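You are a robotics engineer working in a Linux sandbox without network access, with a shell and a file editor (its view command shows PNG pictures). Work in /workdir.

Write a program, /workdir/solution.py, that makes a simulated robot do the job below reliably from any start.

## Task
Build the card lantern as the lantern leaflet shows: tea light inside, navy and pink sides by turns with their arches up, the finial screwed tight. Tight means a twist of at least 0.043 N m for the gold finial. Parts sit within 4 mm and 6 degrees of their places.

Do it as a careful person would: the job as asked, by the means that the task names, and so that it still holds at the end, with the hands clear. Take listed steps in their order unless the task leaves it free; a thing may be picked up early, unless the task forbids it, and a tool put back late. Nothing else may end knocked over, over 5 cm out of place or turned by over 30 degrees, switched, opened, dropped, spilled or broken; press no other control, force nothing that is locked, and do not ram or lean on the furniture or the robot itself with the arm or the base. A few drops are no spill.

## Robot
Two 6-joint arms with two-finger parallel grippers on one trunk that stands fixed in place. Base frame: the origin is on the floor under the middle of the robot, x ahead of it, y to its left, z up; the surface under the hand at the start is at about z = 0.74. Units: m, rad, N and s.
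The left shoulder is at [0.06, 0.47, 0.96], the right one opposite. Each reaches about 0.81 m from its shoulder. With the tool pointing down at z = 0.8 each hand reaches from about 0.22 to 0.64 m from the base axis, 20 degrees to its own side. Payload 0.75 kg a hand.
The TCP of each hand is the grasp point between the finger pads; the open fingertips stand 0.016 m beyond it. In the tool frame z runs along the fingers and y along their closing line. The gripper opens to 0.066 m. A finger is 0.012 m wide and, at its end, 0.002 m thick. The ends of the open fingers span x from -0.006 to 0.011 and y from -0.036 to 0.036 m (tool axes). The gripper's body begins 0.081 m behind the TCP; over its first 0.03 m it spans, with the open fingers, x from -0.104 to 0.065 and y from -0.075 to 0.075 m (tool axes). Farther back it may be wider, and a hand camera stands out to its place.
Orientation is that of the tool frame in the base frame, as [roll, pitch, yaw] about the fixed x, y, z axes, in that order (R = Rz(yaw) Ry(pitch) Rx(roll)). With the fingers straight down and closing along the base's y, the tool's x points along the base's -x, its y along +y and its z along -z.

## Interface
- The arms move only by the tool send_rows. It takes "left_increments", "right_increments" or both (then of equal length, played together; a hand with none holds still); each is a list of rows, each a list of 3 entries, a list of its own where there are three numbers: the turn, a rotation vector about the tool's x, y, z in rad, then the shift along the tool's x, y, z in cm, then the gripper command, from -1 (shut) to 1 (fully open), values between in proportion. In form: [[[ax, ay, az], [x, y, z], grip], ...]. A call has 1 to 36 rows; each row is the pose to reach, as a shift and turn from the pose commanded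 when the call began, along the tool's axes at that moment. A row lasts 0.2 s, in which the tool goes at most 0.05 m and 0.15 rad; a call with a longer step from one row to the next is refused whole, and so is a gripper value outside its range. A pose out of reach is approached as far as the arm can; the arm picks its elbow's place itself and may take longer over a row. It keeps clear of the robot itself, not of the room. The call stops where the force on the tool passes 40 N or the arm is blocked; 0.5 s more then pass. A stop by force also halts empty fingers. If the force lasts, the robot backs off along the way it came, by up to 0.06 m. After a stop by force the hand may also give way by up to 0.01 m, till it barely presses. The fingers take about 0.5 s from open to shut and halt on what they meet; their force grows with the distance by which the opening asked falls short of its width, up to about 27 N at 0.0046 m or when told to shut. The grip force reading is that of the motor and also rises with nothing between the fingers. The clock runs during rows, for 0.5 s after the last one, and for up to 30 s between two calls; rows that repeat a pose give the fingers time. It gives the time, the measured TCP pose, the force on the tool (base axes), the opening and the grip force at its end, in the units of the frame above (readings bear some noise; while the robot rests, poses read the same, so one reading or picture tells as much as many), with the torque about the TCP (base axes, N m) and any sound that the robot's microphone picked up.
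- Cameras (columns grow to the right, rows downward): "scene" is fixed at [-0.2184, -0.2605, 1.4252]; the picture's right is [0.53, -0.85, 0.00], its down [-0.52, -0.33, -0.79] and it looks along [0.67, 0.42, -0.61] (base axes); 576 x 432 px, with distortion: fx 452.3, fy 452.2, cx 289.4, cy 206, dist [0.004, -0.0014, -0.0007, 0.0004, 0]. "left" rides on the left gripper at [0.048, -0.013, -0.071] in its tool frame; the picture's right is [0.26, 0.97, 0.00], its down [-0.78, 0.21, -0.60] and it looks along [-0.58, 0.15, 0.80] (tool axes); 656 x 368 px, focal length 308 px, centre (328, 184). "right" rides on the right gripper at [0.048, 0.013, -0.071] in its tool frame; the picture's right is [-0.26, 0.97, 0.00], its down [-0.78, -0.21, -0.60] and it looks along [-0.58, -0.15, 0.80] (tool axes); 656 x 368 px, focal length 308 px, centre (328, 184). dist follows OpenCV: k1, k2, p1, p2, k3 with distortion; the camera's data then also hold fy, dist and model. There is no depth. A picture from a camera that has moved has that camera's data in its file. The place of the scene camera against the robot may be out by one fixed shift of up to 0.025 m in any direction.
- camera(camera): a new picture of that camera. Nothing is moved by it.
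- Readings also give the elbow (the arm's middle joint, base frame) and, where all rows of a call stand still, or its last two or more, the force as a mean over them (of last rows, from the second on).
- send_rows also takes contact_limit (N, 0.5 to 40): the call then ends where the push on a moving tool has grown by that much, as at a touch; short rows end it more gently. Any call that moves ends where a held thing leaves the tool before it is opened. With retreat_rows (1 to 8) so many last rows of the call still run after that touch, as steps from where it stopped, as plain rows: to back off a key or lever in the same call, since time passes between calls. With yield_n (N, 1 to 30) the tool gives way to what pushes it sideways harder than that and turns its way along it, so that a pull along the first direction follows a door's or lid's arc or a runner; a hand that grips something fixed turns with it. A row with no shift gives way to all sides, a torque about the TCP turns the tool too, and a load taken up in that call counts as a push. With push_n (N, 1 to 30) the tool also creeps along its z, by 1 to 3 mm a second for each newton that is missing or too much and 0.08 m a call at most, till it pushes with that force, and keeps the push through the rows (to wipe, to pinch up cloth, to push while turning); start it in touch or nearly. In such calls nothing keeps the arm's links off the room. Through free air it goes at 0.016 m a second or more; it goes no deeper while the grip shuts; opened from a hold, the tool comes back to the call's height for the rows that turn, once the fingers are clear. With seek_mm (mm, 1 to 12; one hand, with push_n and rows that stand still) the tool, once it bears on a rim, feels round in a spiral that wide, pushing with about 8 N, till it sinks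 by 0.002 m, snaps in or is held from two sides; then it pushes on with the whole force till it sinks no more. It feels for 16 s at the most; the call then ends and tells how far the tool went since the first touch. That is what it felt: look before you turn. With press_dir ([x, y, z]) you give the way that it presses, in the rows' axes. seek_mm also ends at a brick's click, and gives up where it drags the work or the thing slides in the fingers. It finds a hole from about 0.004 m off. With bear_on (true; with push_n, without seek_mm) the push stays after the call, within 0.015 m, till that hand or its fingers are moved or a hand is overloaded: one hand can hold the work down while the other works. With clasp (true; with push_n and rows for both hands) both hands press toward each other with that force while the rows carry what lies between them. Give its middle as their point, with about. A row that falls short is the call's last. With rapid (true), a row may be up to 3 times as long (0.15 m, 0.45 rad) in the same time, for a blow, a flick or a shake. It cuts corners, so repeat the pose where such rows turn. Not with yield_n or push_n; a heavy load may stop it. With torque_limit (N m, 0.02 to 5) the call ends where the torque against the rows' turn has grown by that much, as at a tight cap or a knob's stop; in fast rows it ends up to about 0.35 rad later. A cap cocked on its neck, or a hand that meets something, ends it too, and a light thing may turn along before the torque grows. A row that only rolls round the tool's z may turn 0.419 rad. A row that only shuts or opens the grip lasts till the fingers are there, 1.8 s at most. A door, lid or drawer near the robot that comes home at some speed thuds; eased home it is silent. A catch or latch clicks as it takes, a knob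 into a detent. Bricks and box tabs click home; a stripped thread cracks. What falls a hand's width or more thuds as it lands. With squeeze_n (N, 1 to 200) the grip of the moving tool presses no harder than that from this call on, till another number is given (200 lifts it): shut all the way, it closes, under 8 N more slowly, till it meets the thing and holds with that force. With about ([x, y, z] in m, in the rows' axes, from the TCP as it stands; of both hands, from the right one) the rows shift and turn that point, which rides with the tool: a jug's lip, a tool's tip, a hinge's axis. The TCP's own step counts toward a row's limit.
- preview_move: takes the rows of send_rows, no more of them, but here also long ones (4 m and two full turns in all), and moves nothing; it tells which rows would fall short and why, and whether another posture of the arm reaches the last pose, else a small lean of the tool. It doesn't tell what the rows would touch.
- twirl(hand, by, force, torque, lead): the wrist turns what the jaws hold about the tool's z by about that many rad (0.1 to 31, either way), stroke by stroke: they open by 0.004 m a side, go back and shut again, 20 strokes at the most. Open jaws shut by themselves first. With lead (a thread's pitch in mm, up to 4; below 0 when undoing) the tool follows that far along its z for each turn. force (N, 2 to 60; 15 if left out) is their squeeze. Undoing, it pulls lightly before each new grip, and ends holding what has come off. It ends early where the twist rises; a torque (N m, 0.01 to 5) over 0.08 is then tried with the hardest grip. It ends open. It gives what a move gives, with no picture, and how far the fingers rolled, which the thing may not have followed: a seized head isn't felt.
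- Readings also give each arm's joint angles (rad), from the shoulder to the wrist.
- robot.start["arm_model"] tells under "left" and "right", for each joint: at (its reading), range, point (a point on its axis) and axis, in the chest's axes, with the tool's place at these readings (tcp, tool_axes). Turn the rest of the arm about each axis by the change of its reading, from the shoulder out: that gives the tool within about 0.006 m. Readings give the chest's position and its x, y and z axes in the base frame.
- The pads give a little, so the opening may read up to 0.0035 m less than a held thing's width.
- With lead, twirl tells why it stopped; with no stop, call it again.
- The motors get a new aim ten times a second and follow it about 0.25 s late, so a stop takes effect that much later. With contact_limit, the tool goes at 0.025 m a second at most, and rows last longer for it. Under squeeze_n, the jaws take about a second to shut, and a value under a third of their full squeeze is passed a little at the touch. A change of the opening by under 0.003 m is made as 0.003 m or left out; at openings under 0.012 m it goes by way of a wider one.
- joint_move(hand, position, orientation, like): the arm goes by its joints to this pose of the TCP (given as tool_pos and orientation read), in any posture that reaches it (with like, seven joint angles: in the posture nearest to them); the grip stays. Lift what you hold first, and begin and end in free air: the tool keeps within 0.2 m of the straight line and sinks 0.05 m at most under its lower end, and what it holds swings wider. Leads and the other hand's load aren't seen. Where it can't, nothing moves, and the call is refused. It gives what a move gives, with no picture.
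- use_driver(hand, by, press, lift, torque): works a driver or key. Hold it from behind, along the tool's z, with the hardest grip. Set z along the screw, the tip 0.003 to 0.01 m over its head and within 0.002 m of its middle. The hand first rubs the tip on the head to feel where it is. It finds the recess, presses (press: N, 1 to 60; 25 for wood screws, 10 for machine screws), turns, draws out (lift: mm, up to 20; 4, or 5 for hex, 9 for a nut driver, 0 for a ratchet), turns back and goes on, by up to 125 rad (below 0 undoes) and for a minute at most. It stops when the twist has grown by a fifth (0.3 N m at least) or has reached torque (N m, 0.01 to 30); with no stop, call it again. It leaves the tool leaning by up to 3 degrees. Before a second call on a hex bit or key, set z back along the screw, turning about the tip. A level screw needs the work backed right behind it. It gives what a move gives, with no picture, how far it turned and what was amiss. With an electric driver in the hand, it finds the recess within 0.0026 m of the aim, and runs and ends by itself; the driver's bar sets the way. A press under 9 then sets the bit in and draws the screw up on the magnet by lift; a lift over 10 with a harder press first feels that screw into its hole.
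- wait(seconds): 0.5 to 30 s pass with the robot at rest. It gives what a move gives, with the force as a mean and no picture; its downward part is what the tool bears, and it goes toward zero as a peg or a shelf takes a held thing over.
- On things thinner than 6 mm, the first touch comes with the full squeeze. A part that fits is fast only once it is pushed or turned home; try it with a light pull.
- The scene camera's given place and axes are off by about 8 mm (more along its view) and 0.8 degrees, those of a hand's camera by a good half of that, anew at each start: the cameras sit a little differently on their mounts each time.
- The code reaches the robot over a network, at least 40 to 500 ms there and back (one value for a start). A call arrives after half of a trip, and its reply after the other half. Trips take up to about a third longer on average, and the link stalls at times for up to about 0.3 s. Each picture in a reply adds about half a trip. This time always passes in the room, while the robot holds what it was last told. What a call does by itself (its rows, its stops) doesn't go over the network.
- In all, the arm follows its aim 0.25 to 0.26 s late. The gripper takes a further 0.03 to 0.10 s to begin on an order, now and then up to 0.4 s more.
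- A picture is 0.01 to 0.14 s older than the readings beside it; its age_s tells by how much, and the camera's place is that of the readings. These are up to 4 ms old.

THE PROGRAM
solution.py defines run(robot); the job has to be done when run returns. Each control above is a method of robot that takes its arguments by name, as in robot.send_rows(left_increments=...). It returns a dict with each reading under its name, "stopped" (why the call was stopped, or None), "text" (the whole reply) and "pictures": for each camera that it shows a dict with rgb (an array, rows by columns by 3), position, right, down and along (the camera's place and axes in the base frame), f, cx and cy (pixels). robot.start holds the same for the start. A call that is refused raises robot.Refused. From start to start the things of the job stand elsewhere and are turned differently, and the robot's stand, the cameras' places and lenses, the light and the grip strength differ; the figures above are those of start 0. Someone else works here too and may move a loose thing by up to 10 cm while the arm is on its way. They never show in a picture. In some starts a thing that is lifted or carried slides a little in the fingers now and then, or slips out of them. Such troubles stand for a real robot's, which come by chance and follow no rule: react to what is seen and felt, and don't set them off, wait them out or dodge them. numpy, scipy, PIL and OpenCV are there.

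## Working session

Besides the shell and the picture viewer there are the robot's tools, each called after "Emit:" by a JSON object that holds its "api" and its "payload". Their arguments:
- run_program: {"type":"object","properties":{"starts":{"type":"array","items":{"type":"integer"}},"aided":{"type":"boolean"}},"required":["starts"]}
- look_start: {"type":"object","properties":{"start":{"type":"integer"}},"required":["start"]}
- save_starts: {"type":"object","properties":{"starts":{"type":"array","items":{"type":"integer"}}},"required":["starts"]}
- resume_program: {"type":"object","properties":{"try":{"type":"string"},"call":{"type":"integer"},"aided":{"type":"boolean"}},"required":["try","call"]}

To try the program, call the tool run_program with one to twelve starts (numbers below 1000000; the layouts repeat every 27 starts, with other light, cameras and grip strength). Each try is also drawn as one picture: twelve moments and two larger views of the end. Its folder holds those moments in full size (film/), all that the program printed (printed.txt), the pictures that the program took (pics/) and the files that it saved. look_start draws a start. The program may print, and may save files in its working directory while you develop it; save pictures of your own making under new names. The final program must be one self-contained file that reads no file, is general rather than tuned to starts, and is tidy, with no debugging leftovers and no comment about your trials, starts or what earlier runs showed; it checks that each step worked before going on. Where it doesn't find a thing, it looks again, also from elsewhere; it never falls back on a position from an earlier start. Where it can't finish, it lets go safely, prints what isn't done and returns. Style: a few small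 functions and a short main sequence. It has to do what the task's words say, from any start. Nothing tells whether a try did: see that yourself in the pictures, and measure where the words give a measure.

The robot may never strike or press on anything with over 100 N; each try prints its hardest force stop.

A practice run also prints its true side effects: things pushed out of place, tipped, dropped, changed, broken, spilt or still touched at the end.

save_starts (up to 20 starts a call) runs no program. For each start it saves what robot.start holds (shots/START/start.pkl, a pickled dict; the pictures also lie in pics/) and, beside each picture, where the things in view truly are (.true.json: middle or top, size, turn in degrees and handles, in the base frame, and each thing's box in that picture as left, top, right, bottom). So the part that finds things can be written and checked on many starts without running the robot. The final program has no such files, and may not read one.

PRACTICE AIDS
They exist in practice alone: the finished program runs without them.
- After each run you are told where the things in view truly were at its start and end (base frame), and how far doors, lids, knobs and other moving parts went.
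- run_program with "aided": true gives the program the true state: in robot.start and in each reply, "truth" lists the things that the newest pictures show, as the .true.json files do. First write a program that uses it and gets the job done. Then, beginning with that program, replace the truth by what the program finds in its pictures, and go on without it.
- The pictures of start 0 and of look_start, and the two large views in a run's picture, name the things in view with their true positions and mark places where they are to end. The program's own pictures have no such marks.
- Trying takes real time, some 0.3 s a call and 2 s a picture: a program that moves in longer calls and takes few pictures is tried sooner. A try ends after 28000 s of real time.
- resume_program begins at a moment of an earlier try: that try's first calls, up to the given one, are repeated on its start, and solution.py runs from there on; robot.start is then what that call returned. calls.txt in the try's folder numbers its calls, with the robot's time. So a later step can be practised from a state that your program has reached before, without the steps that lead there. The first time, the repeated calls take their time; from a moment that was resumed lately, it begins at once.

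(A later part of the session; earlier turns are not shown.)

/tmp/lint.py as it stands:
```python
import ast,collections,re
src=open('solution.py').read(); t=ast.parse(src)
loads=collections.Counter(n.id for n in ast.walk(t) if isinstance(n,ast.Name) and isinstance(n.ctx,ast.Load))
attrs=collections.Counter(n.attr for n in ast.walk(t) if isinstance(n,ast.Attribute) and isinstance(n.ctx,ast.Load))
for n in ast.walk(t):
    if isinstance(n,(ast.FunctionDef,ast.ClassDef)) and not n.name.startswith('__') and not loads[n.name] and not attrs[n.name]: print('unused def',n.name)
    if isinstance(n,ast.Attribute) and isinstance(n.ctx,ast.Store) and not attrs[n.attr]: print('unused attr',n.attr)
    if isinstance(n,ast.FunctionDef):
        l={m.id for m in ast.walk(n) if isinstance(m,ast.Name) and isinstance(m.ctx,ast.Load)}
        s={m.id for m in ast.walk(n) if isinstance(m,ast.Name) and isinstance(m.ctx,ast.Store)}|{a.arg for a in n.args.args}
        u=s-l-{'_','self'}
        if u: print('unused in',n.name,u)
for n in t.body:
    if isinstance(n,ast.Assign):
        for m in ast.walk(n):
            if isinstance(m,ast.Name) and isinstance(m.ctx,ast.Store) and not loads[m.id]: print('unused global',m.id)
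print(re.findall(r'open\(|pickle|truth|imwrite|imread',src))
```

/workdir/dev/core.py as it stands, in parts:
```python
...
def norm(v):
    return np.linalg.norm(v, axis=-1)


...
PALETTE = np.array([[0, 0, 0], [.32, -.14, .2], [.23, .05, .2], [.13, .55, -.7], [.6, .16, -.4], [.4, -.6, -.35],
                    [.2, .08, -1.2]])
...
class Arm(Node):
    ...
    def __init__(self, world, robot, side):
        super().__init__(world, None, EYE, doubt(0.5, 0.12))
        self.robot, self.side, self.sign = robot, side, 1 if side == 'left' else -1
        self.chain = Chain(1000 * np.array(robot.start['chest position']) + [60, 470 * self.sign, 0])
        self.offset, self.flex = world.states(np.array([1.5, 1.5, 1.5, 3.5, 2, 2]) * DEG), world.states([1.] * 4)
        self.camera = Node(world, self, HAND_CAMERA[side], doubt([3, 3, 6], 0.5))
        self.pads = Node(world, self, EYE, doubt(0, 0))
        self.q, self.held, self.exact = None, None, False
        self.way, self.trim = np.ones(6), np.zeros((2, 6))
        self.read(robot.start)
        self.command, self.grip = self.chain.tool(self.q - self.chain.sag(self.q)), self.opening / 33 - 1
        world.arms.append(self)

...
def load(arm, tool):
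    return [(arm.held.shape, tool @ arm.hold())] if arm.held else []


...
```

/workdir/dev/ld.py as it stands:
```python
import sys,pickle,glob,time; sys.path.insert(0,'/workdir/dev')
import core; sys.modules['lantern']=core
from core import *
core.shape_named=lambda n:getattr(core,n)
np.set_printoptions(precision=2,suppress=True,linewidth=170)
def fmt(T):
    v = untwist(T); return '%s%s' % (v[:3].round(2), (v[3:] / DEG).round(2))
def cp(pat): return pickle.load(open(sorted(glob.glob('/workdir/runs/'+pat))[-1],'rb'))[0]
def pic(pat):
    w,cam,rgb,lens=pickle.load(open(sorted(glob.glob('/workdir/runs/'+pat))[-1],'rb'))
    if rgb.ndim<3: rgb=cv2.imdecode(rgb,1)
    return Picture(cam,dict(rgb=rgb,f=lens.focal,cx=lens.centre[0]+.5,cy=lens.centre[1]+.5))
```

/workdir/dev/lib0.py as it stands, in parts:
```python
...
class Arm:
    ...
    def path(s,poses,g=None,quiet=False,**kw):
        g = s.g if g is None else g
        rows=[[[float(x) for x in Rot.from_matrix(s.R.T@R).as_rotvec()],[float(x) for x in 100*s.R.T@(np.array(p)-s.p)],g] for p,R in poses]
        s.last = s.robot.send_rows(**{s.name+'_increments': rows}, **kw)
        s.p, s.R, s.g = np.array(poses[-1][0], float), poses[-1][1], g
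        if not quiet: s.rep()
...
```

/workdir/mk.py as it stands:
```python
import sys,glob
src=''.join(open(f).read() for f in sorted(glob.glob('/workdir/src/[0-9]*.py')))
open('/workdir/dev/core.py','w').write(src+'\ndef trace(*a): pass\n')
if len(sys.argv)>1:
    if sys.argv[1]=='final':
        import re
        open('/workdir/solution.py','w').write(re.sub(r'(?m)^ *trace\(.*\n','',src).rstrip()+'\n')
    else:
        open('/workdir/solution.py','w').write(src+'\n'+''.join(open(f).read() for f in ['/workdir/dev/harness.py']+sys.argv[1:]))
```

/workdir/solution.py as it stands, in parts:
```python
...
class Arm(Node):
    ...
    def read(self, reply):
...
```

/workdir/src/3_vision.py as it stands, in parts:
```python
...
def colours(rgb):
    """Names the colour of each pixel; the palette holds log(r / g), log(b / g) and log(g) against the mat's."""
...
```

Emit:
{"api": "resume_program", "payload": {"try": "063_start337", "call": 309}}

```text
start 337: the program ran to its end; ended at 916 s after 70 calls; force stops 0; side effects: none; picture: runs/065_start337/film.png
truly, at the start (base frame, m): grooved post middle [0.518, 0.071, 0.81], turned -60.0 degrees; grooved post middle [0.518, 0.123, 0.81], turned -60.0 degrees; grooved post middle [0.518, 0.175, 0.81], turned -60.0 degrees; grooved post middle [0.576, 0.071, 0.81], turned -60.0 degrees; grooved post middle [0.576, 0.123, 0.81], turned -60.0 degrees; grooved post middle [0.576, 0.175, 0.81], turned -60.0 degrees; navy star side middle [0.514, -0.22, 0.8], turned -90.0 degrees; pink flower side middle [0.514, -0.296, 0.8], turned -90.0 degrees; navy star side middle [0.514, -0.372, 0.8], turned -90.0 degrees; pink flower side middle [0.58, -0.22, 0.8], turned -90.0 degrees; navy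 star side middle [0.58, -0.296, 0.8], turned -90.0 degrees; pink flower side middle [0.58, -0.372, 0.8], turned -90.0 degrees; battery tea light middle [0.365, -0.048, 0.768], turned -90.0 degrees; crown ring middle [0.385, 0.115, 0.762], turned -90.0 degrees; lantern roof middle [0.332, -0.297, 0.78], turned 145.0 degrees; gold finial middle [0.371, -0.154, 0.761], turned 8.0 degrees
truly, at the end (base frame, m): grooved post middle [0.552, -0.061, 0.815], turned -90.0 degrees; grooved post middle [0.462, -0.061, 0.815], turned -90.0 degrees; grooved post middle [0.505, -0.036, 0.815], turned -30.0 degrees; grooved post middle [0.461, -0.114, 0.815], turned -30.0 degrees; navy star side middle [0.462, -0.088, 0.818], turned -90.0 degrees; pink flower side middle [0.484, -0.05, 0.818], turned -150.0 degrees; navy star side middle [0.529, -0.049, 0.818], turned -29.0 degrees; crown ring middle [0.508, -0.088, 0.871], turned -90.0 degrees; lantern roof middle [0.508, -0.088, 0.899], turned 89.0 degrees; gold finial middle [0.371, -0.154, 0.761], turned 8.0 degrees; lantern plinth middle [0.507, -0.089, 0.759], turned -90.0 degrees; lantern project board middle [0.457, -0.09, 0.754], turned -90.0 degrees; lantern leaflet middle [0.822, -0.064, 0.873], turned -108.0 degrees
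                                                                                                                                                                                                                                                                                                                                                                                                                                                                                                                                                                                                                                                                                                                                                                                                                                                                                                                                                                                                                                                                                                                                                                                                                                                                                                                                                                                                                                                                                                                                                                                                                                                                                                                                                                                                                                                                                                                                                                                                                                                                                                                                                                                                                                                                                                                                                                                                                                                                                                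                                                                                    
[379 916s] END
```

Emit:
{"api": "resume_program", "payload": {"try": "063_start343", "call": 347}}

```text
start 343: the program ran to its end; ended at 1020 s after 73 calls; force stops 0; side effects: none; picture: runs/066_start343/film.png
truly, at the start (base frame, m): grooved post middle [0.518, 0.271, 0.81], turned -60.0 degrees; grooved post middle [0.518, 0.323, 0.81], turned -60.0 degrees; grooved post middle [0.518, 0.375, 0.81], turned -60.0 degrees; grooved post middle [0.576, 0.271, 0.81], turned -60.0 degrees; grooved post middle [0.576, 0.323, 0.81], turned -60.0 degrees; grooved post middle [0.576, 0.375, 0.81], turned -60.0 degrees; navy star side middle [0.514, -0.02, 0.8], turned -90.0 degrees; pink flower side middle [0.514, -0.096, 0.8], turned -90.0 degrees; navy star side middle [0.514, -0.172, 0.8], turned -90.0 degrees; pink flower side middle [0.58, -0.02, 0.8], turned -90.0 degrees; navy star side middle [0.58, -0.096, 0.8], turned -90.0 degrees; pink flower side middle [0.58, -0.172, 0.8], turned -90.0 degrees; battery tea light middle [0.382, 0.145, 0.768], turned -69.0 degrees; crown ring middle [0.385, 0.315, 0.762], turned -90.0 degrees; lantern roof middle [0.35, -0.1, 0.78], turned 57.0 degrees; gold finial middle [0.377, 0.081, 0.761], turned -99.0 degrees
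truly, at the end (base frame, m): grooved post middle [0.547, 0.089, 0.815], turned -148.0 degrees; grooved post middle [0.501, 0.062, 0.815], turned -89.0 degrees; grooved post middle [0.457, 0.086, 0.815], turned -148.0 degrees; grooved post middle [0.454, 0.139, 0.815], turned -88.0 degrees; navy star side middle [0.455, 0.111, 0.818], turned -89.0 degrees; navy star side middle [0.524, 0.075, 0.818], turned -148.0 degrees; pink flower side middle [0.479, 0.073, 0.818], turned -28.0 degrees; crown ring middle [0.5, 0.112, 0.871], turned -88.0 degrees; lantern roof middle [0.5, 0.111, 0.899], turned 92.0 degrees; gold finial middle [0.377, 0.081, 0.761], turned -99.0 degrees; lantern plinth middle [0.5, 0.113, 0.759], turned -88.0 degrees; lantern project board middle [0.457, 0.11, 0.754], turned -90.0 degrees; lantern leaflet middle [0.822, 0.113, 0.873], turned -104.0 degrees
                                                                                                                                                                                                                                                                                                                                                                                                                                                                                                                                                                                                                                                                                                                                                                                                                                                                                                                                                                                                                                                                                                                                                                                                                                                                                                                                                                                                                                                                                                                                                                  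                                                                                                                                                                                                                                                                                                                                                                                                                                                                                                                                                                                                                                                                                                                                                                                                                                                                                                                                                                                                                 
[420 1019s] END
```

```bash
cd /workdir && grep -aE "INJECT|spot|Once|VERIFY" runs/06[56]_start*/printed.txt | cut -d: -f2- | cut -c1-110; cat > dev/colcheck.py <<'E'
import sys; sys.path.insert(0,'/workdir/dev')
from ld import *
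def old(rgb):
    r, g, b = np.log(cv2.GaussianBlur(rgb, (0, 0), 0.8) + 6).transpose(2, 0, 1)
    tint = np.dstack([r - g, b - g, g])
    mat = (2 * g - r - b > 0.15) & (r - b < 0.2) & (g > 4)
    tint -= np.median(tint[mat], 0) if mat.sum() > 2000 else (-0.15, -0.1, 4.9)
    return norm((tint[:, :, None] - PALETTE) * [1, 1, 0.2]).argmin(2)
out=[]
for f in sorted(glob.glob('/workdir/runs/05[348]*/pics/0[0-3]?_[lr]*.png')):
    if '/000_' in f: continue
    rgb=cv2.imread(f)[:,:,::-1].astype('f'); a,b=old(rgb),colours(rgb)
    out.append(((a!=b).mean(),f,a,b))
out.sort(key=lambda o:-o[0]); print(len(out),np.percentile([o[0] for o in out],[50,90,99,100]))
C=np.array([[0,160,0],[60,140,200],[255,255,255],[120,0,0],[180,100,255],[0,220,255],[0,0,0]],'uint8')
print([o[1][14:] for o in out[:5]])
cv2.imwrite('dev/a.png',cv2.resize(np.vstack([np.hstack([cv2.imread(o[1])[::-1,::-1],C[o[2]][::-1,::-1],C[o[3]][::-1,::-1]]) for o in out[:5]]),None,fx=.55,fy=.55,interpolation=cv2.INTER_AREA))
E
python dev/colcheck.py
```

```text
[319 790s] INJECT drop crown ring [ 24. -14.  16.]
Once more, since it was let go on purpose.
[326 802s]  spot crown ring 0.98 [-93. 210.   0.]
[326 802s]  spot crown ring 0.76 [-97.   182.    11.33]
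[346 847s] VERIFY crown ring True [ 0.08 -0.25 -0.15  0.02  0.07  0.23] [4.78 1.27 0.05][-0.01 -0.01  0.07]
[352 862s] INJECT drop roof [36. 19. 20.]
Once more, since it was let go on purpose.
[379 916s] VERIFY roof True [-0.13  1.44  0.23 -0.03  0.08 -0.96] [4.71 1.77 0.05][-0.01 -0.01  0.21]
[356 889s] INJECT drop crown ring [ 36. -24.   1.]
Once more, since it was let go on purpose.
[382 943s] VERIFY crown ring True [ 0.73  0.32 -0.13 -0.02 -0.11 -0.1 ] [-2.26  3.25  0.07][ 0.   -0.01  1.51]
[391 966s] INJECT drop roof [17. 20. 20.]
Once more, since it was let go on purpose.
[420 1019s] VERIFY roof True [ 1.16  1.01  0.44  0.11  0.3  -0.07] [-2.    3.55  0.07][ 0.   -0.01  1.57]
334 [0.   0.   0.01 0.07]
['053_start308/pics/022_left.png', '054_start318/pics/019_left.png', '058_start326/pics/022_left.png', '058_start326/pics/019_left.png', '058_start326/pics/016_left.png']
```

View /workdir/dev/a.png

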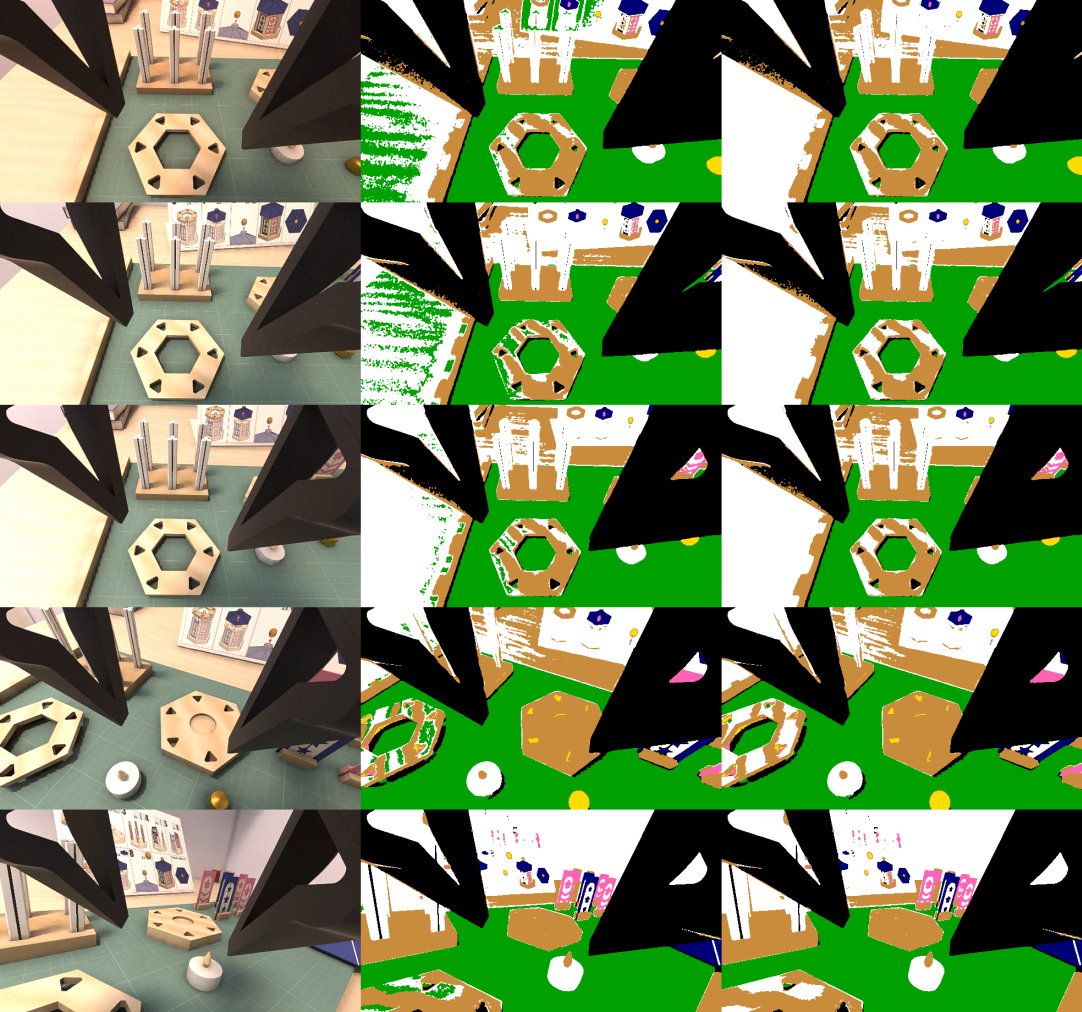

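```bash
cd /workdir && python mk.py && python mk.py final && python /tmp/lint.py; awk 'length>120 {print FILENAME": "FNR}' solution.py; grep -c trace solution.py; wc -l solution.py; python -c "import ast;ast.parse(open('solution.py').read())"
```

```text
unused def run
[]
0
1774 solution.py
```

```bash
cd /workdir && cp solution.py dev/final_d.py && rm -rf dev/src_067 && cp -r src dev/src_067
```

```text
(no output)
```

Emit:
{"api": "run_program", "payload": {"starts": [400,401,402,403,404,405,406,407,408,409,410,411]}}

```text
start 400: the program ran to its end; ended at 1066 s after 527 calls; force stops 0; side effects: none; picture: runs/067_start400/film.png
truly, at the start (base frame, m): grooved post middle [0.518, 0.071, 0.81], turned -60.0 degrees; grooved post middle [0.518, 0.123, 0.81], turned -60.0 degrees; grooved post middle [0.518, 0.175, 0.81], turned -60.0 degrees; grooved post middle [0.576, 0.071, 0.81], turned -60.0 degrees; grooved post middle [0.576, 0.123, 0.81], turned -60.0 degrees; grooved post middle [0.576, 0.175, 0.81], turned -60.0 degrees; navy star side middle [0.514, -0.22, 0.8], turned -90.0 degrees; pink flower side middle [0.514, -0.296, 0.8], turned -90.0 degrees; navy star side middle [0.514, -0.372, 0.8], turned -90.0 degrees; pink flower side middle [0.58, -0.22, 0.8], turned -90.0 degrees; navy star side middle [0.58, -0.296, 0.8], turned -90.0 degrees; pink flower side middle [0.58, -0.372, 0.8], turned -90.0 degrees; battery tea light middle [0.379, -0.043, 0.768], turned -78.0 degrees; crown ring middle [0.385, 0.115, 0.762], turned -90.0 degrees; lantern roof middle [0.339, -0.329, 0.78], turned -78.0 degrees; gold finial middle [0.376, -0.176, 0.761], turned 159.0 degrees
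truly, at the end (base frame, m): grooved post middle [0.499, -0.137, 0.814], turned -101.0 degrees; grooved post middle [0.557, -0.068, 0.814], turned -101.0 degrees; grooved post middle [0.468, -0.052, 0.814], turned -101.0 degrees; grooved post middle [0.515, -0.035, 0.814], turned -41.0 degrees; grooved post middle [0.457, -0.104, 0.814], turned -41.0 degrees; navy star side middle [0.463, -0.079, 0.818], turned -101.0 degrees; pink flower side middle [0.478, -0.121, 0.818], turned 139.0 degrees; navy star side middle [0.537, -0.053, 0.818], turned -41.0 degrees; pink flower side middle [0.492, -0.045, 0.818], turned -161.0 degrees; crown ring middle [0.507, -0.087, 0.871], turned -101.0 degrees; lantern roof middle [0.507, -0.087, 0.899], turned -163.0 degrees; gold finial middle [0.507, -0.087, 0.932], turned 170.0 degrees; lantern project board middle [0.456, -0.091, 0.754], turned -90.0 degrees; lantern plinth middle [0.507, -0.087, 0.759], turned -100.0 degrees
Once more, since the post does not go into its socket.
The lantern is built.

start 401: the program ran to its end; ended at 1466 s after 586 calls; force stops 0; side effects: none; picture: runs/067_start401/film.png
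truly, at the start (base frame, m): grooved post middle [0.518, 0.171, 0.81], turned -60.0 degrees; grooved post middle [0.518, 0.223, 0.81], turned -60.0 degrees; grooved post middle [0.518, 0.275, 0.81], turned -60.0 degrees; grooved post middle [0.576, 0.171, 0.81], turned -60.0 degrees; grooved post middle [0.576, 0.223, 0.81], turned -60.0 degrees; grooved post middle [0.576, 0.275, 0.81], turned -60.0 degrees; navy star side middle [0.514, -0.12, 0.8], turned -90.0 degrees; pink flower side middle [0.514, -0.196, 0.8], turned -90.0 degrees; navy star side middle [0.514, -0.272, 0.8], turned -90.0 degrees; pink flower side middle [0.58, -0.12, 0.8], turned -90.0 degrees; navy star side middle [0.58, -0.196, 0.8], turned -90.0 degrees; pink flower side middle [0.58, -0.272, 0.8], turned -90.0 degrees; battery tea light middle [0.395, 0.06, 0.768], turned 124.0 degrees; crown ring middle [0.385, 0.215, 0.762], turned -90.0 degrees; lantern roof middle [0.348, -0.136, 0.78], turned 173.0 degrees; gold finial middle [0.413, -0.031, 0.761], turned 22.0 degrees
truly, at the end (base frame, m): grooved post middle [0.549, -0.023, 0.814], turned -156.0 degrees; grooved post middle [0.501, -0.044, 0.814], turned -96.0 degrees; grooved post middle [0.462, 0.038, 0.814], turned -95.0 degrees; grooved post middle [0.456, -0.014, 0.814], turned -35.0 degrees; navy star side middle [0.46, 0.011, 0.818], turned -96.0 degrees; navy star side middle [0.524, -0.034, 0.818], turned -156.0 degrees; pink flower side middle [0.479, -0.03, 0.818], turned -36.0 degrees; crown ring middle [0.505, 0.007, 0.871], turned 144.0 degrees; lantern roof middle [0.505, 0.007, 0.899], turned -158.0 degrees; gold finial middle [0.505, 0.007, 0.932], turned 31.0 degrees; lantern project board middle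 [0.457, 0.01, 0.754], turned -90.0 degrees
Once more, since the post does not go into its socket.
Once more, since the post does not go into its socket.
The lantern is built.

start 402: the program ran to its end; ended at 1198 s after 591 calls; force stops 0; side effects: none; picture: runs/067_start402/film.png
truly, at the start (base frame, m): grooved post middle [0.518, 0.171, 0.81], turned -60.0 degrees; grooved post middle [0.518, 0.223, 0.81], turned -60.0 degrees; grooved post middle [0.518, 0.275, 0.81], turned -60.0 degrees; grooved post middle [0.576, 0.171, 0.81], turned -60.0 degrees; grooved post middle [0.576, 0.223, 0.81], turned -60.0 degrees; grooved post middle [0.576, 0.275, 0.81], turned -60.0 degrees; navy star side middle [0.514, -0.12, 0.8], turned -90.0 degrees; pink flower side middle [0.514, -0.196, 0.8], turned -90.0 degrees; navy star side middle [0.514, -0.272, 0.8], turned -90.0 degrees; pink flower side middle [0.58, -0.12, 0.8], turned -90.0 degrees; navy star side middle [0.58, -0.196, 0.8], turned -90.0 degrees; pink flower side middle [0.58, -0.272, 0.8], turned -90.0 degrees; battery tea light middle [0.39, 0.033, 0.768], turned 16.0 degrees; crown ring middle [0.385, 0.215, 0.762], turned -90.0 degrees; lantern roof middle [0.361, -0.207, 0.78], turned -57.0 degrees; gold finial middle [0.365, -0.032, 0.761], turned -90.0 degrees
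truly, at the end (base frame, m): grooved post middle [0.555, 0.04, 0.814], turned -94.0 degrees; grooved post middle [0.506, -0.036, 0.814], turned -94.0 degrees; grooved post middle [0.463, -0.009, 0.815], turned -154.0 degrees; grooved post middle [0.512, 0.067, 0.814], turned -153.0 degrees; grooved post middle [0.464, 0.044, 0.814], turned -93.0 degrees; navy star side middle [0.463, 0.017, 0.818], turned -93.0 degrees; pink flower side middle [0.488, 0.055, 0.818], turned -153.0 degrees; pink flower side middle [0.484, -0.024, 0.818], turned -33.0 degrees; navy star side middle [0.533, 0.052, 0.818], turned -33.0 degrees; crown ring middle [0.508, 0.014, 0.871], turned -33.0 degrees; lantern roof middle [0.508, 0.014, 0.899], turned -36.0 degrees; gold finial middle [0.508, 0.014, 0.932], turned -21.0 degrees
The lantern is built.

start 403: the program ran to its end; ended at 1152 s after 558 calls; force stops 0; side effects: none; picture: runs/067_start403/film.png
truly, at the start (base frame, m): grooved post middle [0.518, 0.271, 0.81], turned -60.0 degrees; grooved post middle [0.518, 0.323, 0.81], turned -60.0 degrees; grooved post middle [0.518, 0.375, 0.81], turned -60.0 degrees; grooved post middle [0.576, 0.271, 0.81], turned -60.0 degrees; grooved post middle [0.576, 0.323, 0.81], turned -60.0 degrees; grooved post middle [0.576, 0.375, 0.81], turned -60.0 degrees; navy star side middle [0.514, -0.02, 0.8], turned -90.0 degrees; pink flower side middle [0.514, -0.096, 0.8], turned -90.0 degrees; navy star side middle [0.514, -0.172, 0.8], turned -90.0 degrees; pink flower side middle [0.58, -0.02, 0.8], turned -90.0 degrees; navy star side middle [0.58, -0.096, 0.8], turned -90.0 degrees; pink flower side middle [0.58, -0.172, 0.8], turned -90.0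 degrees; battery tea light middle [0.392, 0.168, 0.768], turned 34.0 degrees; crown ring middle [0.385, 0.315, 0.762], turned -90.0 degrees; lantern roof middle [0.386, -0.131, 0.78], turned 18.0 degrees; gold finial middle [0.409, 0.025, 0.761], turned 44.0 degrees
truly, at the end (base frame, m): grooved post middle [0.497, 0.065, 0.814], turned -99.0 degrees; grooved post middle [0.553, 0.137, 0.814], turned -99.0 degrees; grooved post middle [0.457, 0.096, 0.814], turned -158.0 degrees; grooved post middle [0.513, 0.168, 0.814], turned -159.0 degrees; grooved post middle [0.463, 0.149, 0.814], turned -99.0 degrees; navy star side middle [0.46, 0.122, 0.818], turned -99.0 degrees; pink flower side middle [0.476, 0.08, 0.818], turned -38.0 degrees; navy star side middle [0.532, 0.151, 0.818], turned -38.0 degrees; pink flower side middle [0.487, 0.158, 0.818], turned -158.0 degrees; crown ring middle [0.504, 0.116, 0.871], turned 141.0 degrees; lantern roof middle [0.504, 0.116, 0.899], turned 19.0 degrees; gold finial middle [0.504, 0.116, 0.932], turned 76.0 degrees; lantern project board middle [0.457, 0.11, 0.754], turned -90.0 degrees; lantern plinth middle [0.504, 0.116, 0.759], turned -98.0 degrees
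The lantern is built.

start 404: the program ran to its end; ended at 1323 s after 532 calls; force stops 0; side effects: none; picture: runs/067_start404/film.png
truly, at the start (base frame, m): grooved post middle [0.518, 0.171, 0.81], turned -60.0 degrees; grooved post middle [0.518, 0.223, 0.81], turned -60.0 degrees; grooved post middle [0.518, 0.275, 0.81], turned -60.0 degrees; grooved post middle [0.576, 0.172, 0.81], turned -60.0 degrees; grooved post middle [0.576, 0.224, 0.81], turned -60.0 degrees; grooved post middle [0.576, 0.276, 0.81], turned -60.0 degrees; navy star side middle [0.516, -0.12, 0.8], turned -90.0 degrees; pink flower side middle [0.516, -0.196, 0.8], turned -90.0 degrees; navy star side middle [0.516, -0.272, 0.8], turned -90.0 degrees; pink flower side middle [0.582, -0.12, 0.8], turned -90.0 degrees; navy star side middle [0.582, -0.196, 0.8], turned -90.0 degrees; pink flower side middle [0.582, -0.272, 0.8], turned -90.0 degrees; battery tea light middle [0.365, 0.052, 0.768], turned -90.0 degrees; crown ring middle [0.385, 0.215, 0.762], turned -90.0 degrees; lantern roof middle [0.356, -0.236, 0.78], turned 153.0 degrees; gold finial middle [0.391, -0.02, 0.761], turned 154.0 degrees
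truly, at the end (base frame, m): grooved post middle [0.461, 0.043, 0.815], turned -94.0 degrees; grooved post middle [0.456, -0.01, 0.815], turned -34.0 degrees; navy star side middle [0.459, 0.016, 0.818], turned -94.0 degrees; pink flower side middle [0.48, -0.026, 0.818], turned -34.0 degrees; lantern roof middle [0.504, 0.012, 0.899], turned -156.0 degrees; gold finial middle [0.504, 0.012, 0.932], turned 165.0 degrees
The lantern is built.

start 405: the program ran to its end; ended at 1339 s after 635 calls; force stops 0; side effects: none; picture: runs/067_start405/film.png
truly, at the start (base frame, m): grooved post middle [0.518, 0.171, 0.81], turned -60.0 degrees; grooved post middle [0.518, 0.223, 0.81], turned -60.0 degrees; grooved post middle [0.518, 0.275, 0.81], turned -60.0 degrees; grooved post middle [0.576, 0.171, 0.81], turned -60.0 degrees; grooved post middle [0.576, 0.223, 0.81], turned -60.0 degrees; grooved post middle [0.576, 0.275, 0.81], turned -60.0 degrees; navy star side middle [0.514, -0.12, 0.8], turned -90.0 degrees; pink flower side middle [0.514, -0.196, 0.8], turned -90.0 degrees; navy star side middle [0.514, -0.272, 0.8], turned -90.0 degrees; pink flower side middle [0.58, -0.12, 0.8], turned -90.0 degrees; navy star side middle [0.58, -0.196, 0.8], turned -90.0 degrees; pink flower side middle [0.58, -0.272, 0.8], turned -90.0 degrees; battery tea light middle [0.365, 0.052, 0.768], turned -90.0 degrees; crown ring middle [0.385, 0.215, 0.762], turned -90.0 degrees; lantern roof middle [0.347, -0.183, 0.78], turned 177.0 degrees; gold finial middle [0.394, -0.042, 0.761], turned 132.0 degrees
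truly, at the end (base frame, m): grooved post middle [0.553, -0.014, 0.814], turned -159.0 degrees; grooved post middle [0.559, 0.038, 0.814], turned -98.0 degrees; grooved post middle [0.503, -0.033, 0.814], turned -99.0 degrees; grooved post middle [0.519, 0.069, 0.814], turned -159.0 degrees; grooved post middle [0.469, 0.051, 0.814], turned -99.0 degrees; grooved post middle [0.461, -0.001, 0.814], turned -39.0 degrees; navy star side middle [0.465, 0.024, 0.818], turned -98.0 degrees; pink flower side middle [0.493, 0.059, 0.818], turned -159.0 degrees; navy star side middle [0.527, -0.025, 0.818], turned -159.0 degrees; pink flower side middle [0.482, -0.018, 0.818], turned -38.0 degrees; navy star side middle [0.538, 0.053, 0.818], turned -39.0 degrees; crown ring middle [0.51, 0.017, 0.871], turned 142.0 degrees; lantern roof middle [0.51, 0.017, 0.899], turned 79.0 degrees; gold finial middle [0.51, 0.017, 0.932], turned 109.0 degrees
Once more, since the navy side has passed beside a post.
Once more, since the finial is not between the fingers.
The lantern is built.

start 406: the program ran to its end; ended at 1244 s after 521 calls; force stops 0; side effects: none; picture: runs/067_start406/film.png
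truly, at the start (base frame, m): grooved post middle [0.518, 0.121, 0.81], turned -60.0 degrees; grooved post middle [0.518, 0.173, 0.81], turned -60.0 degrees; grooved post middle [0.518, 0.225, 0.81], turned -60.0 degrees; grooved post middle [0.576, 0.121, 0.81], turned -60.0 degrees; grooved post middle [0.576, 0.173, 0.81], turned -60.0 degrees; grooved post middle [0.576, 0.225, 0.81], turned -60.0 degrees; navy star side middle [0.514, -0.17, 0.8], turned -90.0 degrees; pink flower side middle [0.514, -0.246, 0.8], turned -90.0 degrees; navy star side middle [0.514, -0.322, 0.8], turned -90.0 degrees; pink flower side middle [0.58, -0.17, 0.8], turned -90.0 degrees; navy star side middle [0.58, -0.246, 0.8], turned -90.0 degrees; pink flower side middle [0.58, -0.322, 0.8], turned -90.0 degrees; battery tea light middle [0.365, 0.002, 0.768], turned -90.0 degrees; crown ring middle [0.385, 0.165, 0.762], turned -90.0 degrees; lantern roof middle [0.366, -0.254, 0.78], turned -112.0 degrees; gold finial middle [0.37, -0.064, 0.761], turned -109.0 degrees
truly, at the end (base frame, m): grooved post middle [0.46, -0.054, 0.814], turned -159.0 degrees; grooved post middle [0.556, -0.013, 0.814], turned -98.0 degrees; grooved post middle [0.501, -0.085, 0.814], turned -99.0 degrees; grooved post middle [0.464, -0.003, 0.814], turned 21.0 degrees; grooved post middle [0.513, 0.018, 0.814], turned -38.0 degrees; navy star side middle [0.462, -0.028, 0.818], turned -98.0 degrees; pink flower side middle [0.49, 0.007, 0.818], turned -158.0 degrees; pink flower side middle [0.479, -0.07, 0.818], turned 142.0 degrees; navy star side middle [0.535, 0.001, 0.818], turned -38.0 degrees; crown ring middle [0.507, -0.034, 0.871], turned -38.0 degrees; lantern roof middle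 [0.507, -0.034, 0.899], turned -41.0 degrees; gold finial middle [0.507, -0.034, 0.932], turned -9.0 degrees
The lantern is built.

start 407: the program ran to its end; ended at 1268 s after 571 calls; force stops 0; side effects: none; picture: runs/067_start407/film.png
truly, at the start (base frame, m): grooved post middle [0.518, 0.171, 0.81], turned -60.0 degrees; grooved post middle [0.518, 0.223, 0.81], turned -60.0 degrees; grooved post middle [0.518, 0.275, 0.81], turned -60.0 degrees; grooved post middle [0.576, 0.171, 0.81], turned -60.0 degrees; grooved post middle [0.576, 0.223, 0.81], turned -60.0 degrees; grooved post middle [0.576, 0.275, 0.81], turned -60.0 degrees; navy star side middle [0.514, -0.12, 0.8], turned -90.0 degrees; pink flower side middle [0.514, -0.196, 0.8], turned -90.0 degrees; navy star side middle [0.514, -0.272, 0.8], turned -90.0 degrees; pink flower side middle [0.58, -0.12, 0.8], turned -90.0 degrees; navy star side middle [0.58, -0.196, 0.8], turned -90.0 degrees; pink flower side middle [0.58, -0.272, 0.8], turned -90.0 degrees; battery tea light middle [0.391, 0.067, 0.768], turned 13.0 degrees; crown ring middle [0.385, 0.215, 0.762], turned -90.0 degrees; lantern roof middle [0.319, -0.245, 0.78], turned 58.0 degrees; gold finial middle [0.415, -0.04, 0.761], turned 77.0 degrees
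truly, at the end (base frame, m): grooved post middle [0.548, -0.017, 0.815], turned -160.0 degrees; grooved post middle [0.459, -0.002, 0.815], turned -160.0 degrees; grooved post middle [0.498, -0.034, 0.815], turned -100.0 degrees; grooved post middle [0.517, 0.068, 0.815], turned -161.0 degrees; grooved post middle [0.467, 0.051, 0.815], turned -100.0 degrees; grooved post middle [0.556, 0.036, 0.815], turned -101.0 degrees; navy star side middle [0.462, 0.024, 0.818], turned -100.0 degrees; pink flower side middle [0.491, 0.059, 0.818], turned -160.0 degrees; navy star side middle [0.522, -0.026, 0.818], turned -161.0 degrees; pink flower side middle [0.478, -0.018, 0.818], turned -40.0 degrees; navy star side middle [0.535, 0.051, 0.818], turned -40.0 degrees; crown ring middle [0.506, 0.017, 0.871], turned 140.0 degrees; lantern roof middle [0.506, 0.017, 0.899], turned 78.0 degrees; gold finial middle [0.506, 0.017, 0.932], turned 160.0 degrees; lantern project board middle [0.457, 0.01, 0.754], turned -90.0 degrees
The lantern is built.

start 408: the program ran to its end; ended at 1165 s after 584 calls; force stops 0; side effects: none; picture: runs/067_start408/film.png
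truly, at the start (base frame, m): grooved post middle [0.518, 0.171, 0.81], turned -60.0 degrees; grooved post middle [0.518, 0.223, 0.81], turned -60.0 degrees; grooved post middle [0.518, 0.275, 0.81], turned -60.0 degrees; grooved post middle [0.576, 0.171, 0.81], turned -60.0 degrees; grooved post middle [0.576, 0.223, 0.81], turned -60.0 degrees; grooved post middle [0.576, 0.275, 0.81], turned -60.0 degrees; navy star side middle [0.514, -0.12, 0.8], turned -90.0 degrees; pink flower side middle [0.514, -0.196, 0.8], turned -90.0 degrees; navy star side middle [0.514, -0.272, 0.8], turned -90.0 degrees; pink flower side middle [0.58, -0.12, 0.8], turned -90.0 degrees; navy star side middle [0.58, -0.196, 0.8], turned -90.0 degrees; pink flower side middle [0.58, -0.272, 0.8], turned -90.0 degrees; battery tea light middle [0.365, 0.052, 0.768], turned -90.0 degrees; crown ring middle [0.385, 0.215, 0.762], turned -90.0 degrees; lantern roof middle [0.325, -0.18, 0.78], turned 115.0 degrees; gold finial middle [0.41, -0.054, 0.761], turned -142.0 degrees
truly, at the end (base frame, m): grooved post middle [0.542, -0.02, 0.814], turned -157.0 degrees; grooved post middle [0.547, 0.032, 0.814], turned -97.0 degrees; grooved post middle [0.493, -0.04, 0.814], turned -97.0 degrees; grooved post middle [0.506, 0.062, 0.814], turned -157.0 degrees; grooved post middle [0.457, 0.042, 0.814], turned -97.0 degrees; grooved post middle [0.45, -0.01, 0.814], turned -37.0 degrees; navy star side middle [0.454, 0.015, 0.818], turned -97.0 degrees; pink flower side middle [0.481, 0.051, 0.818], turned -157.0 degrees; navy star side middle [0.517, -0.031, 0.818], turned -157.0 degrees; pink flower side middle [0.472, -0.026, 0.818], turned 143.0 degrees; navy star side middle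 [0.526, 0.046, 0.818], turned -37.0 degrees; crown ring middle [0.499, 0.01, 0.871], turned 143.0 degrees; lantern roof middle [0.499, 0.01, 0.899], turned 141.0 degrees; gold finial middle [0.499, 0.01, 0.932], turned -157.0 degrees
Once more, since the post does not go into its socket.
Once more, since the post does not go into its socket.
Once more, since the post does not go into its socket.
Once more, since the post does not go into its socket.
Once more, since the post does not go into its socket.
The lantern is built.

start 409: the program ran to its end; ended at 1057 s after 539 calls; force stops 0; side effects: none; picture: runs/067_start409/film.png
truly, at the start (base frame, m): grooved post middle [0.518, 0.121, 0.81], turned -60.0 degrees; grooved post middle [0.518, 0.173, 0.81], turned -60.0 degrees; grooved post middle [0.518, 0.225, 0.81], turned -60.0 degrees; grooved post middle [0.576, 0.121, 0.81], turned -60.0 degrees; grooved post middle [0.576, 0.173, 0.81], turned -60.0 degrees; grooved post middle [0.576, 0.225, 0.81], turned -60.0 degrees; navy star side middle [0.514, -0.17, 0.8], turned -90.0 degrees; pink flower side middle [0.514, -0.246, 0.8], turned -90.0 degrees; navy star side middle [0.514, -0.322, 0.8], turned -90.0 degrees; pink flower side middle [0.58, -0.17, 0.8], turned -90.0 degrees; navy star side middle [0.58, -0.246, 0.8], turned -90.0 degrees; pink flower side middle [0.58, -0.322, 0.8], turned -90.0 degrees; battery tea light middle [0.381, 0.016, 0.768], turned 146.0 degrees; crown ring middle [0.385, 0.165, 0.762], turned -90.0 degrees; lantern roof middle [0.393, -0.253, 0.78], turned -95.0 degrees; gold finial middle [0.365, -0.082, 0.761], turned -90.0 degrees
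truly, at the end (base frame, m): grooved post middle [0.458, -0.063, 0.814], turned -156.0 degrees; grooved post middle [0.551, -0.019, 0.814], turned -96.0 degrees; grooved post middle [0.499, -0.092, 0.814], turned -95.0 degrees; grooved post middle [0.46, -0.012, 0.814], turned 24.0 degrees; grooved post middle [0.508, 0.011, 0.814], turned -36.0 degrees; navy star side middle [0.459, -0.037, 0.818], turned -96.0 degrees; pink flower side middle [0.485, -0.001, 0.818], turned -156.0 degrees; pink flower side middle [0.477, -0.078, 0.818], turned 144.0 degrees; navy star side middle [0.53, -0.005, 0.818], turned -36.0 degrees; crown ring middle [0.504, -0.042, 0.871], turned -96.0 degrees; lantern roof middle [0.504, -0.042, 0.899], turned -158.0 degrees; gold finial middle [0.504, -0.042, 0.932], turned -90.0 degrees; lantern plinth middle [0.504, -0.042, 0.759], turned -96.0 degrees; lantern project board middle [0.457, -0.04, 0.754], turned -90.0 degrees
The lantern is built.

start 410: the program ran to its end; ended at 1455 s after 607 calls; force stops 0; side effects: none; picture: runs/067_start410/film.png
truly, at the start (base frame, m): grooved post middle [0.518, 0.171, 0.81], turned -60.0 degrees; grooved post middle [0.518, 0.223, 0.81], turned -60.0 degrees; grooved post middle [0.518, 0.275, 0.81], turned -60.0 degrees; grooved post middle [0.576, 0.171, 0.81], turned -60.0 degrees; grooved post middle [0.576, 0.223, 0.81], turned -60.0 degrees; grooved post middle [0.576, 0.275, 0.81], turned -60.0 degrees; navy star side middle [0.514, -0.12, 0.8], turned -90.0 degrees; pink flower side middle [0.514, -0.196, 0.8], turned -90.0 degrees; navy star side middle [0.514, -0.272, 0.8], turned -90.0 degrees; pink flower side middle [0.58, -0.12, 0.8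], turned -90.0 degrees; navy star side middle [0.58, -0.196, 0.8], turned -90.0 degrees; pink flower side middle [0.58, -0.272, 0.8], turned -90.0 degrees; battery tea light middle [0.378, 0.062, 0.768], turned -155.0 degrees; crown ring middle [0.385, 0.215, 0.762], turned -90.0 degrees; lantern roof middle [0.325, -0.145, 0.78], turned 108.0 degrees; gold finial middle [0.365, -0.032, 0.761], turned -90.0 degrees
truly, at the end (base frame, m): grooved post middle [0.515, 0.06, 0.814], turned -159.0 degrees; grooved post middle [0.466, 0.041, 0.814], turned -98.0 degrees; grooved post middle [0.458, -0.011, 0.814], turned -38.0 degrees; navy star side middle [0.462, 0.014, 0.818], turned -98.0 degrees; pink flower side middle [0.49, 0.049, 0.818], turned -158.0 degrees; crown ring middle [0.507, 0.007, 0.871], turned 142.0 degrees; lantern roof middle [0.507, 0.007, 0.899], turned -101.0 degrees; gold finial middle [0.507, 0.007, 0.932], turned 43.0 degrees
Once more, since the post does not go into its socket.
Once more, since the pink side is not between the fingers.
Once more, since the finial does not take the thread.
Once more, since the finial does not take the thread.
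Once more, since the finial does not take the thread.
Once more, since the finial does not take the thread.
Once more, since the finial does not take the thread.
The lantern is built.

start 411: the program ran to its end; ended at 1090 s after 529 calls; force stops 0; side effects: none; picture: runs/067_start411/film.png
truly, at the start (base frame, m): grooved post middle [0.518, 0.121, 0.81], turned -60.0 degrees; grooved post middle [0.518, 0.173, 0.81], turned -60.0 degrees; grooved post middle [0.518, 0.225, 0.81], turned -60.0 degrees; grooved post middle [0.576, 0.121, 0.81], turned -60.0 degrees; grooved post middle [0.576, 0.173, 0.81], turned -60.0 degrees; grooved post middle [0.576, 0.225, 0.81], turned -60.0 degrees; navy star side middle [0.514, -0.17, 0.8], turned -90.0 degrees; pink flower side middle [0.514, -0.246, 0.8], turned -90.0 degrees; navy star side middle [0.514, -0.322, 0.8], turned -90.0 degrees; pink flower side middle [0.58, -0.17, 0.8], turned -90.0 degrees; navy star side middle [0.58, -0.246, 0.8], turned -90.0 degrees; pink flower side middle [0.58, -0.322, 0.8], turned -90.0 degrees; battery tea light middle [0.365, 0.002, 0.768], turned -90.0 degrees; crown ring middle [0.385, 0.165, 0.762], turned -90.0 degrees; lantern roof middle [0.367, -0.264, 0.78], turned -22.0 degrees; gold finial middle [0.407, -0.06, 0.761], turned 28.0 degrees
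truly, at the end (base frame, m): grooved post middle [0.556, -0.012, 0.814], turned -95.0 degrees; grooved post middle [0.505, -0.087, 0.814], turned -95.0 degrees; grooved post middle [0.465, -0.008, 0.814], turned 25.0 degrees; grooved post middle [0.512, 0.016, 0.814], turned -35.0 degrees; grooved post middle [0.461, -0.058, 0.814], turned -35.0 degrees; navy star side middle [0.464, -0.033, 0.818], turned -95.0 degrees; pink flower side middle [0.49, 0.004, 0.818], turned -155.0 degrees; pink flower side middle [0.483, -0.074, 0.818], turned 145.0 degrees; navy star side middle [0.535, 0.001, 0.818], turned -35.0 degrees; crown ring middle [0.509, -0.037, 0.871], turned -35.0 degrees; lantern roof middle [0.509, -0.037, 0.899], turned 23.0 degrees; gold finial middle [0.509, -0.037, 0.932], turned 40.0 degrees
The lantern is built.
```

```bash
cd /workdir; ls runs/067_start400/film; python - <<'E'
import cv2,glob,numpy as np
im=cv2.imread('/workdir/runs/067_start400/film.png'); print(im.shape)
ims=[]
for s in range(400,412):
    f=sorted(glob.glob('/workdir/runs/067_start%d/pics/*_[lr]*.png'%s))[-1]
    a=cv2.imread(f)[::-1,::-1]; a=cv2.resize(a,None,fx=.55,fy=.55,interpolation=cv2.INTER_AREA)
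    cv2.putText(a,str(s),(5,20),0,.6,(0,255,255),2); ims.append(a)
cv2.imwrite('/workdir/dev/b.png',np.vstack([np.hstack(ims[i:i+4]) for i in range(0,12,4)]))
E
```

```text
00_0s.png
01_49s.png
02_86s.png
03_114s.png
04_163s.png
05_238s.png
06_339s.png
07_470s.png
08_661s.png
09_779s.png
10_917s.png
11_1066s.png
(1000, 1280, 3)
```

View /workdir/runs/067_start410/film.png

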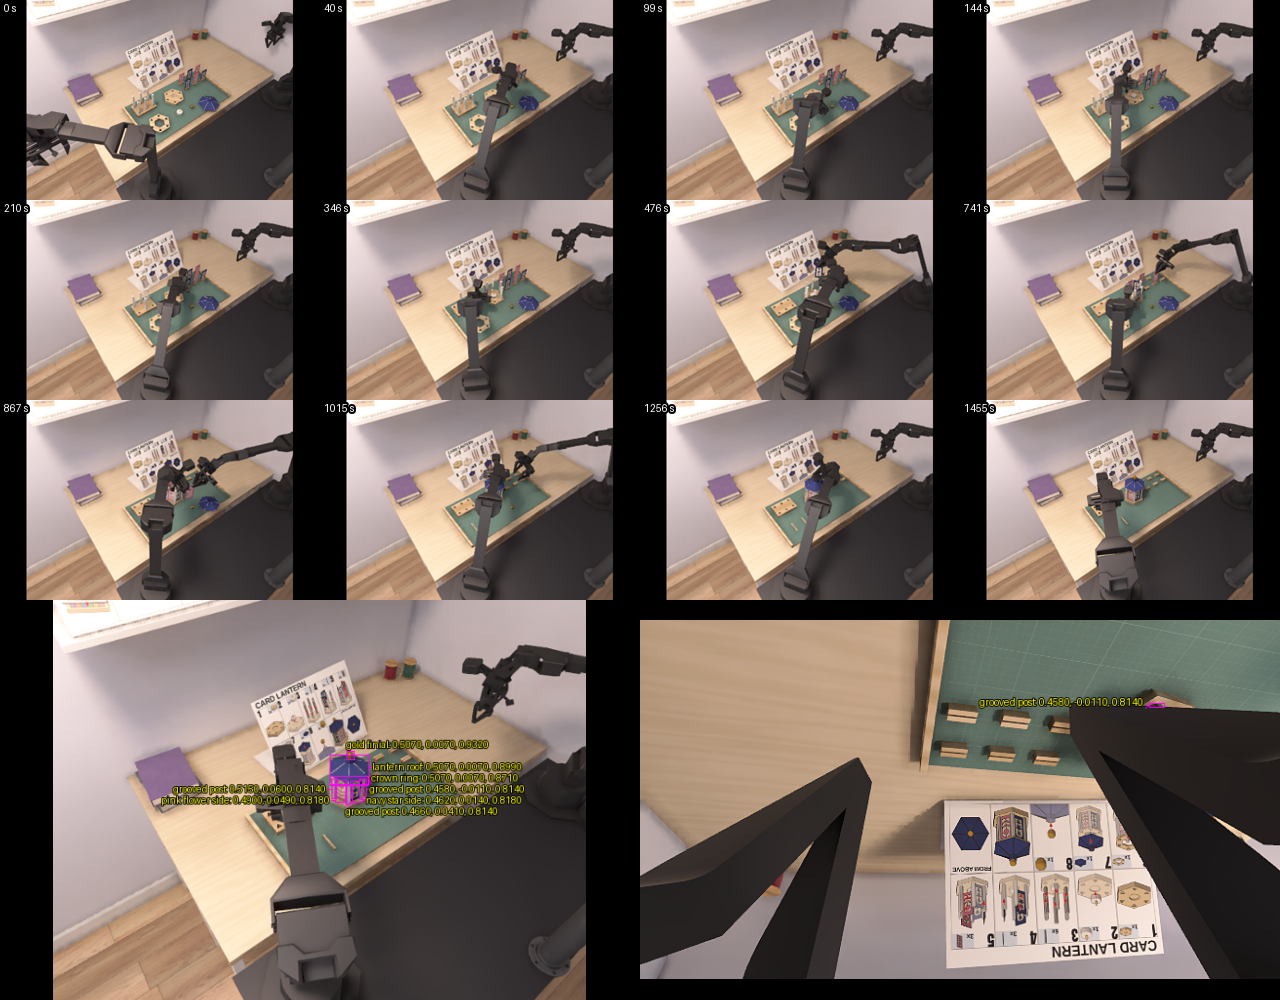

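```bash
cd /workdir && python - <<'E'
import cv2,glob,numpy as np,json
ims=[]
for s in range(400,412):
    r='/workdir/runs/067_start%d'%s
    d=json.load(open(r+'/pics/000_scene.json')); a=cv2.imread(sorted(glob.glob(r+'/film/11_*'))[0])
    y={**{k:10 for k in range(27)},1:-40,4:-40,6:-40,8:-40,9:60,13:-90,22:-90,17:110,19:110,21:110,25:110}[s%27]
    p=np.array([d[k] for k in('right','down','along')])@(np.array([.505,y/1000,.84])-d['position']); k=a.shape[1]/576
    u=k*(d['f']*p[:2]/p[2]+[d['cx'],d['cy']]); h=int(k*d['f']*.125/p[2])
    c=cv2.resize(cv2.getRectSubPix(a,(int(1.5*h),2*h),tuple(u)),(210,280),interpolation=cv2.INTER_CUBIC)
    cv2.putText(c,str(s),(5,20),0,.6,(0,255,255),2); ims.append(c)
top=np.vstack([np.hstack(ims[i:i+6]) for i in (0,6)]); b=cv2.imread('dev/b.png'); b=cv2.resize(b,(1260,b.shape[0]*1260//b.shape[1]),interpolation=cv2.INTER_AREA)
cv2.imwrite('dev/a.png',np.vstack([top,b]))
E
ls runs/067_start410/pics | grep png | awk -F_ '$1>440' | tr '\n' ' '
```

```text
441_left.png 443_right.png 445_right.png 449_right.png 455_right.png 458_left.png 465_left.png 466_left.png 468_left.png 473_left.png 478_left.png 479_left.png 481_left.png 486_left.png 490_left.png 491_left.png 493_left.png 498_left.png 502_left.png 503_left.png 505_left.png 511_left.png 515_left.png 516_left.png 518_left.png 523_left.png 527_left.png 528_left.png 530_left.png 535_left.png 539_left.png 544_left.png 549_left.png 554_left.png 559_left.png 564_left.png 570_left.png 575_left.png 580_left.png 585_left.png 590_left.png 596_left.png 601_left.png 606_left.png 611_left.png 612_left.png 615_left.png 617_left.png 619_left.png 621_left.png 623_left.png 625_left.png 627_left.png 629_left.png 631_left.png 635_left.png 638_left.png 640_left.png 642_left.png 644_left.png 646_left.png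 648_left.png 650_left.png 652_left.png 654_left.png 657_left.png 660_left.png 663_left.png 
```

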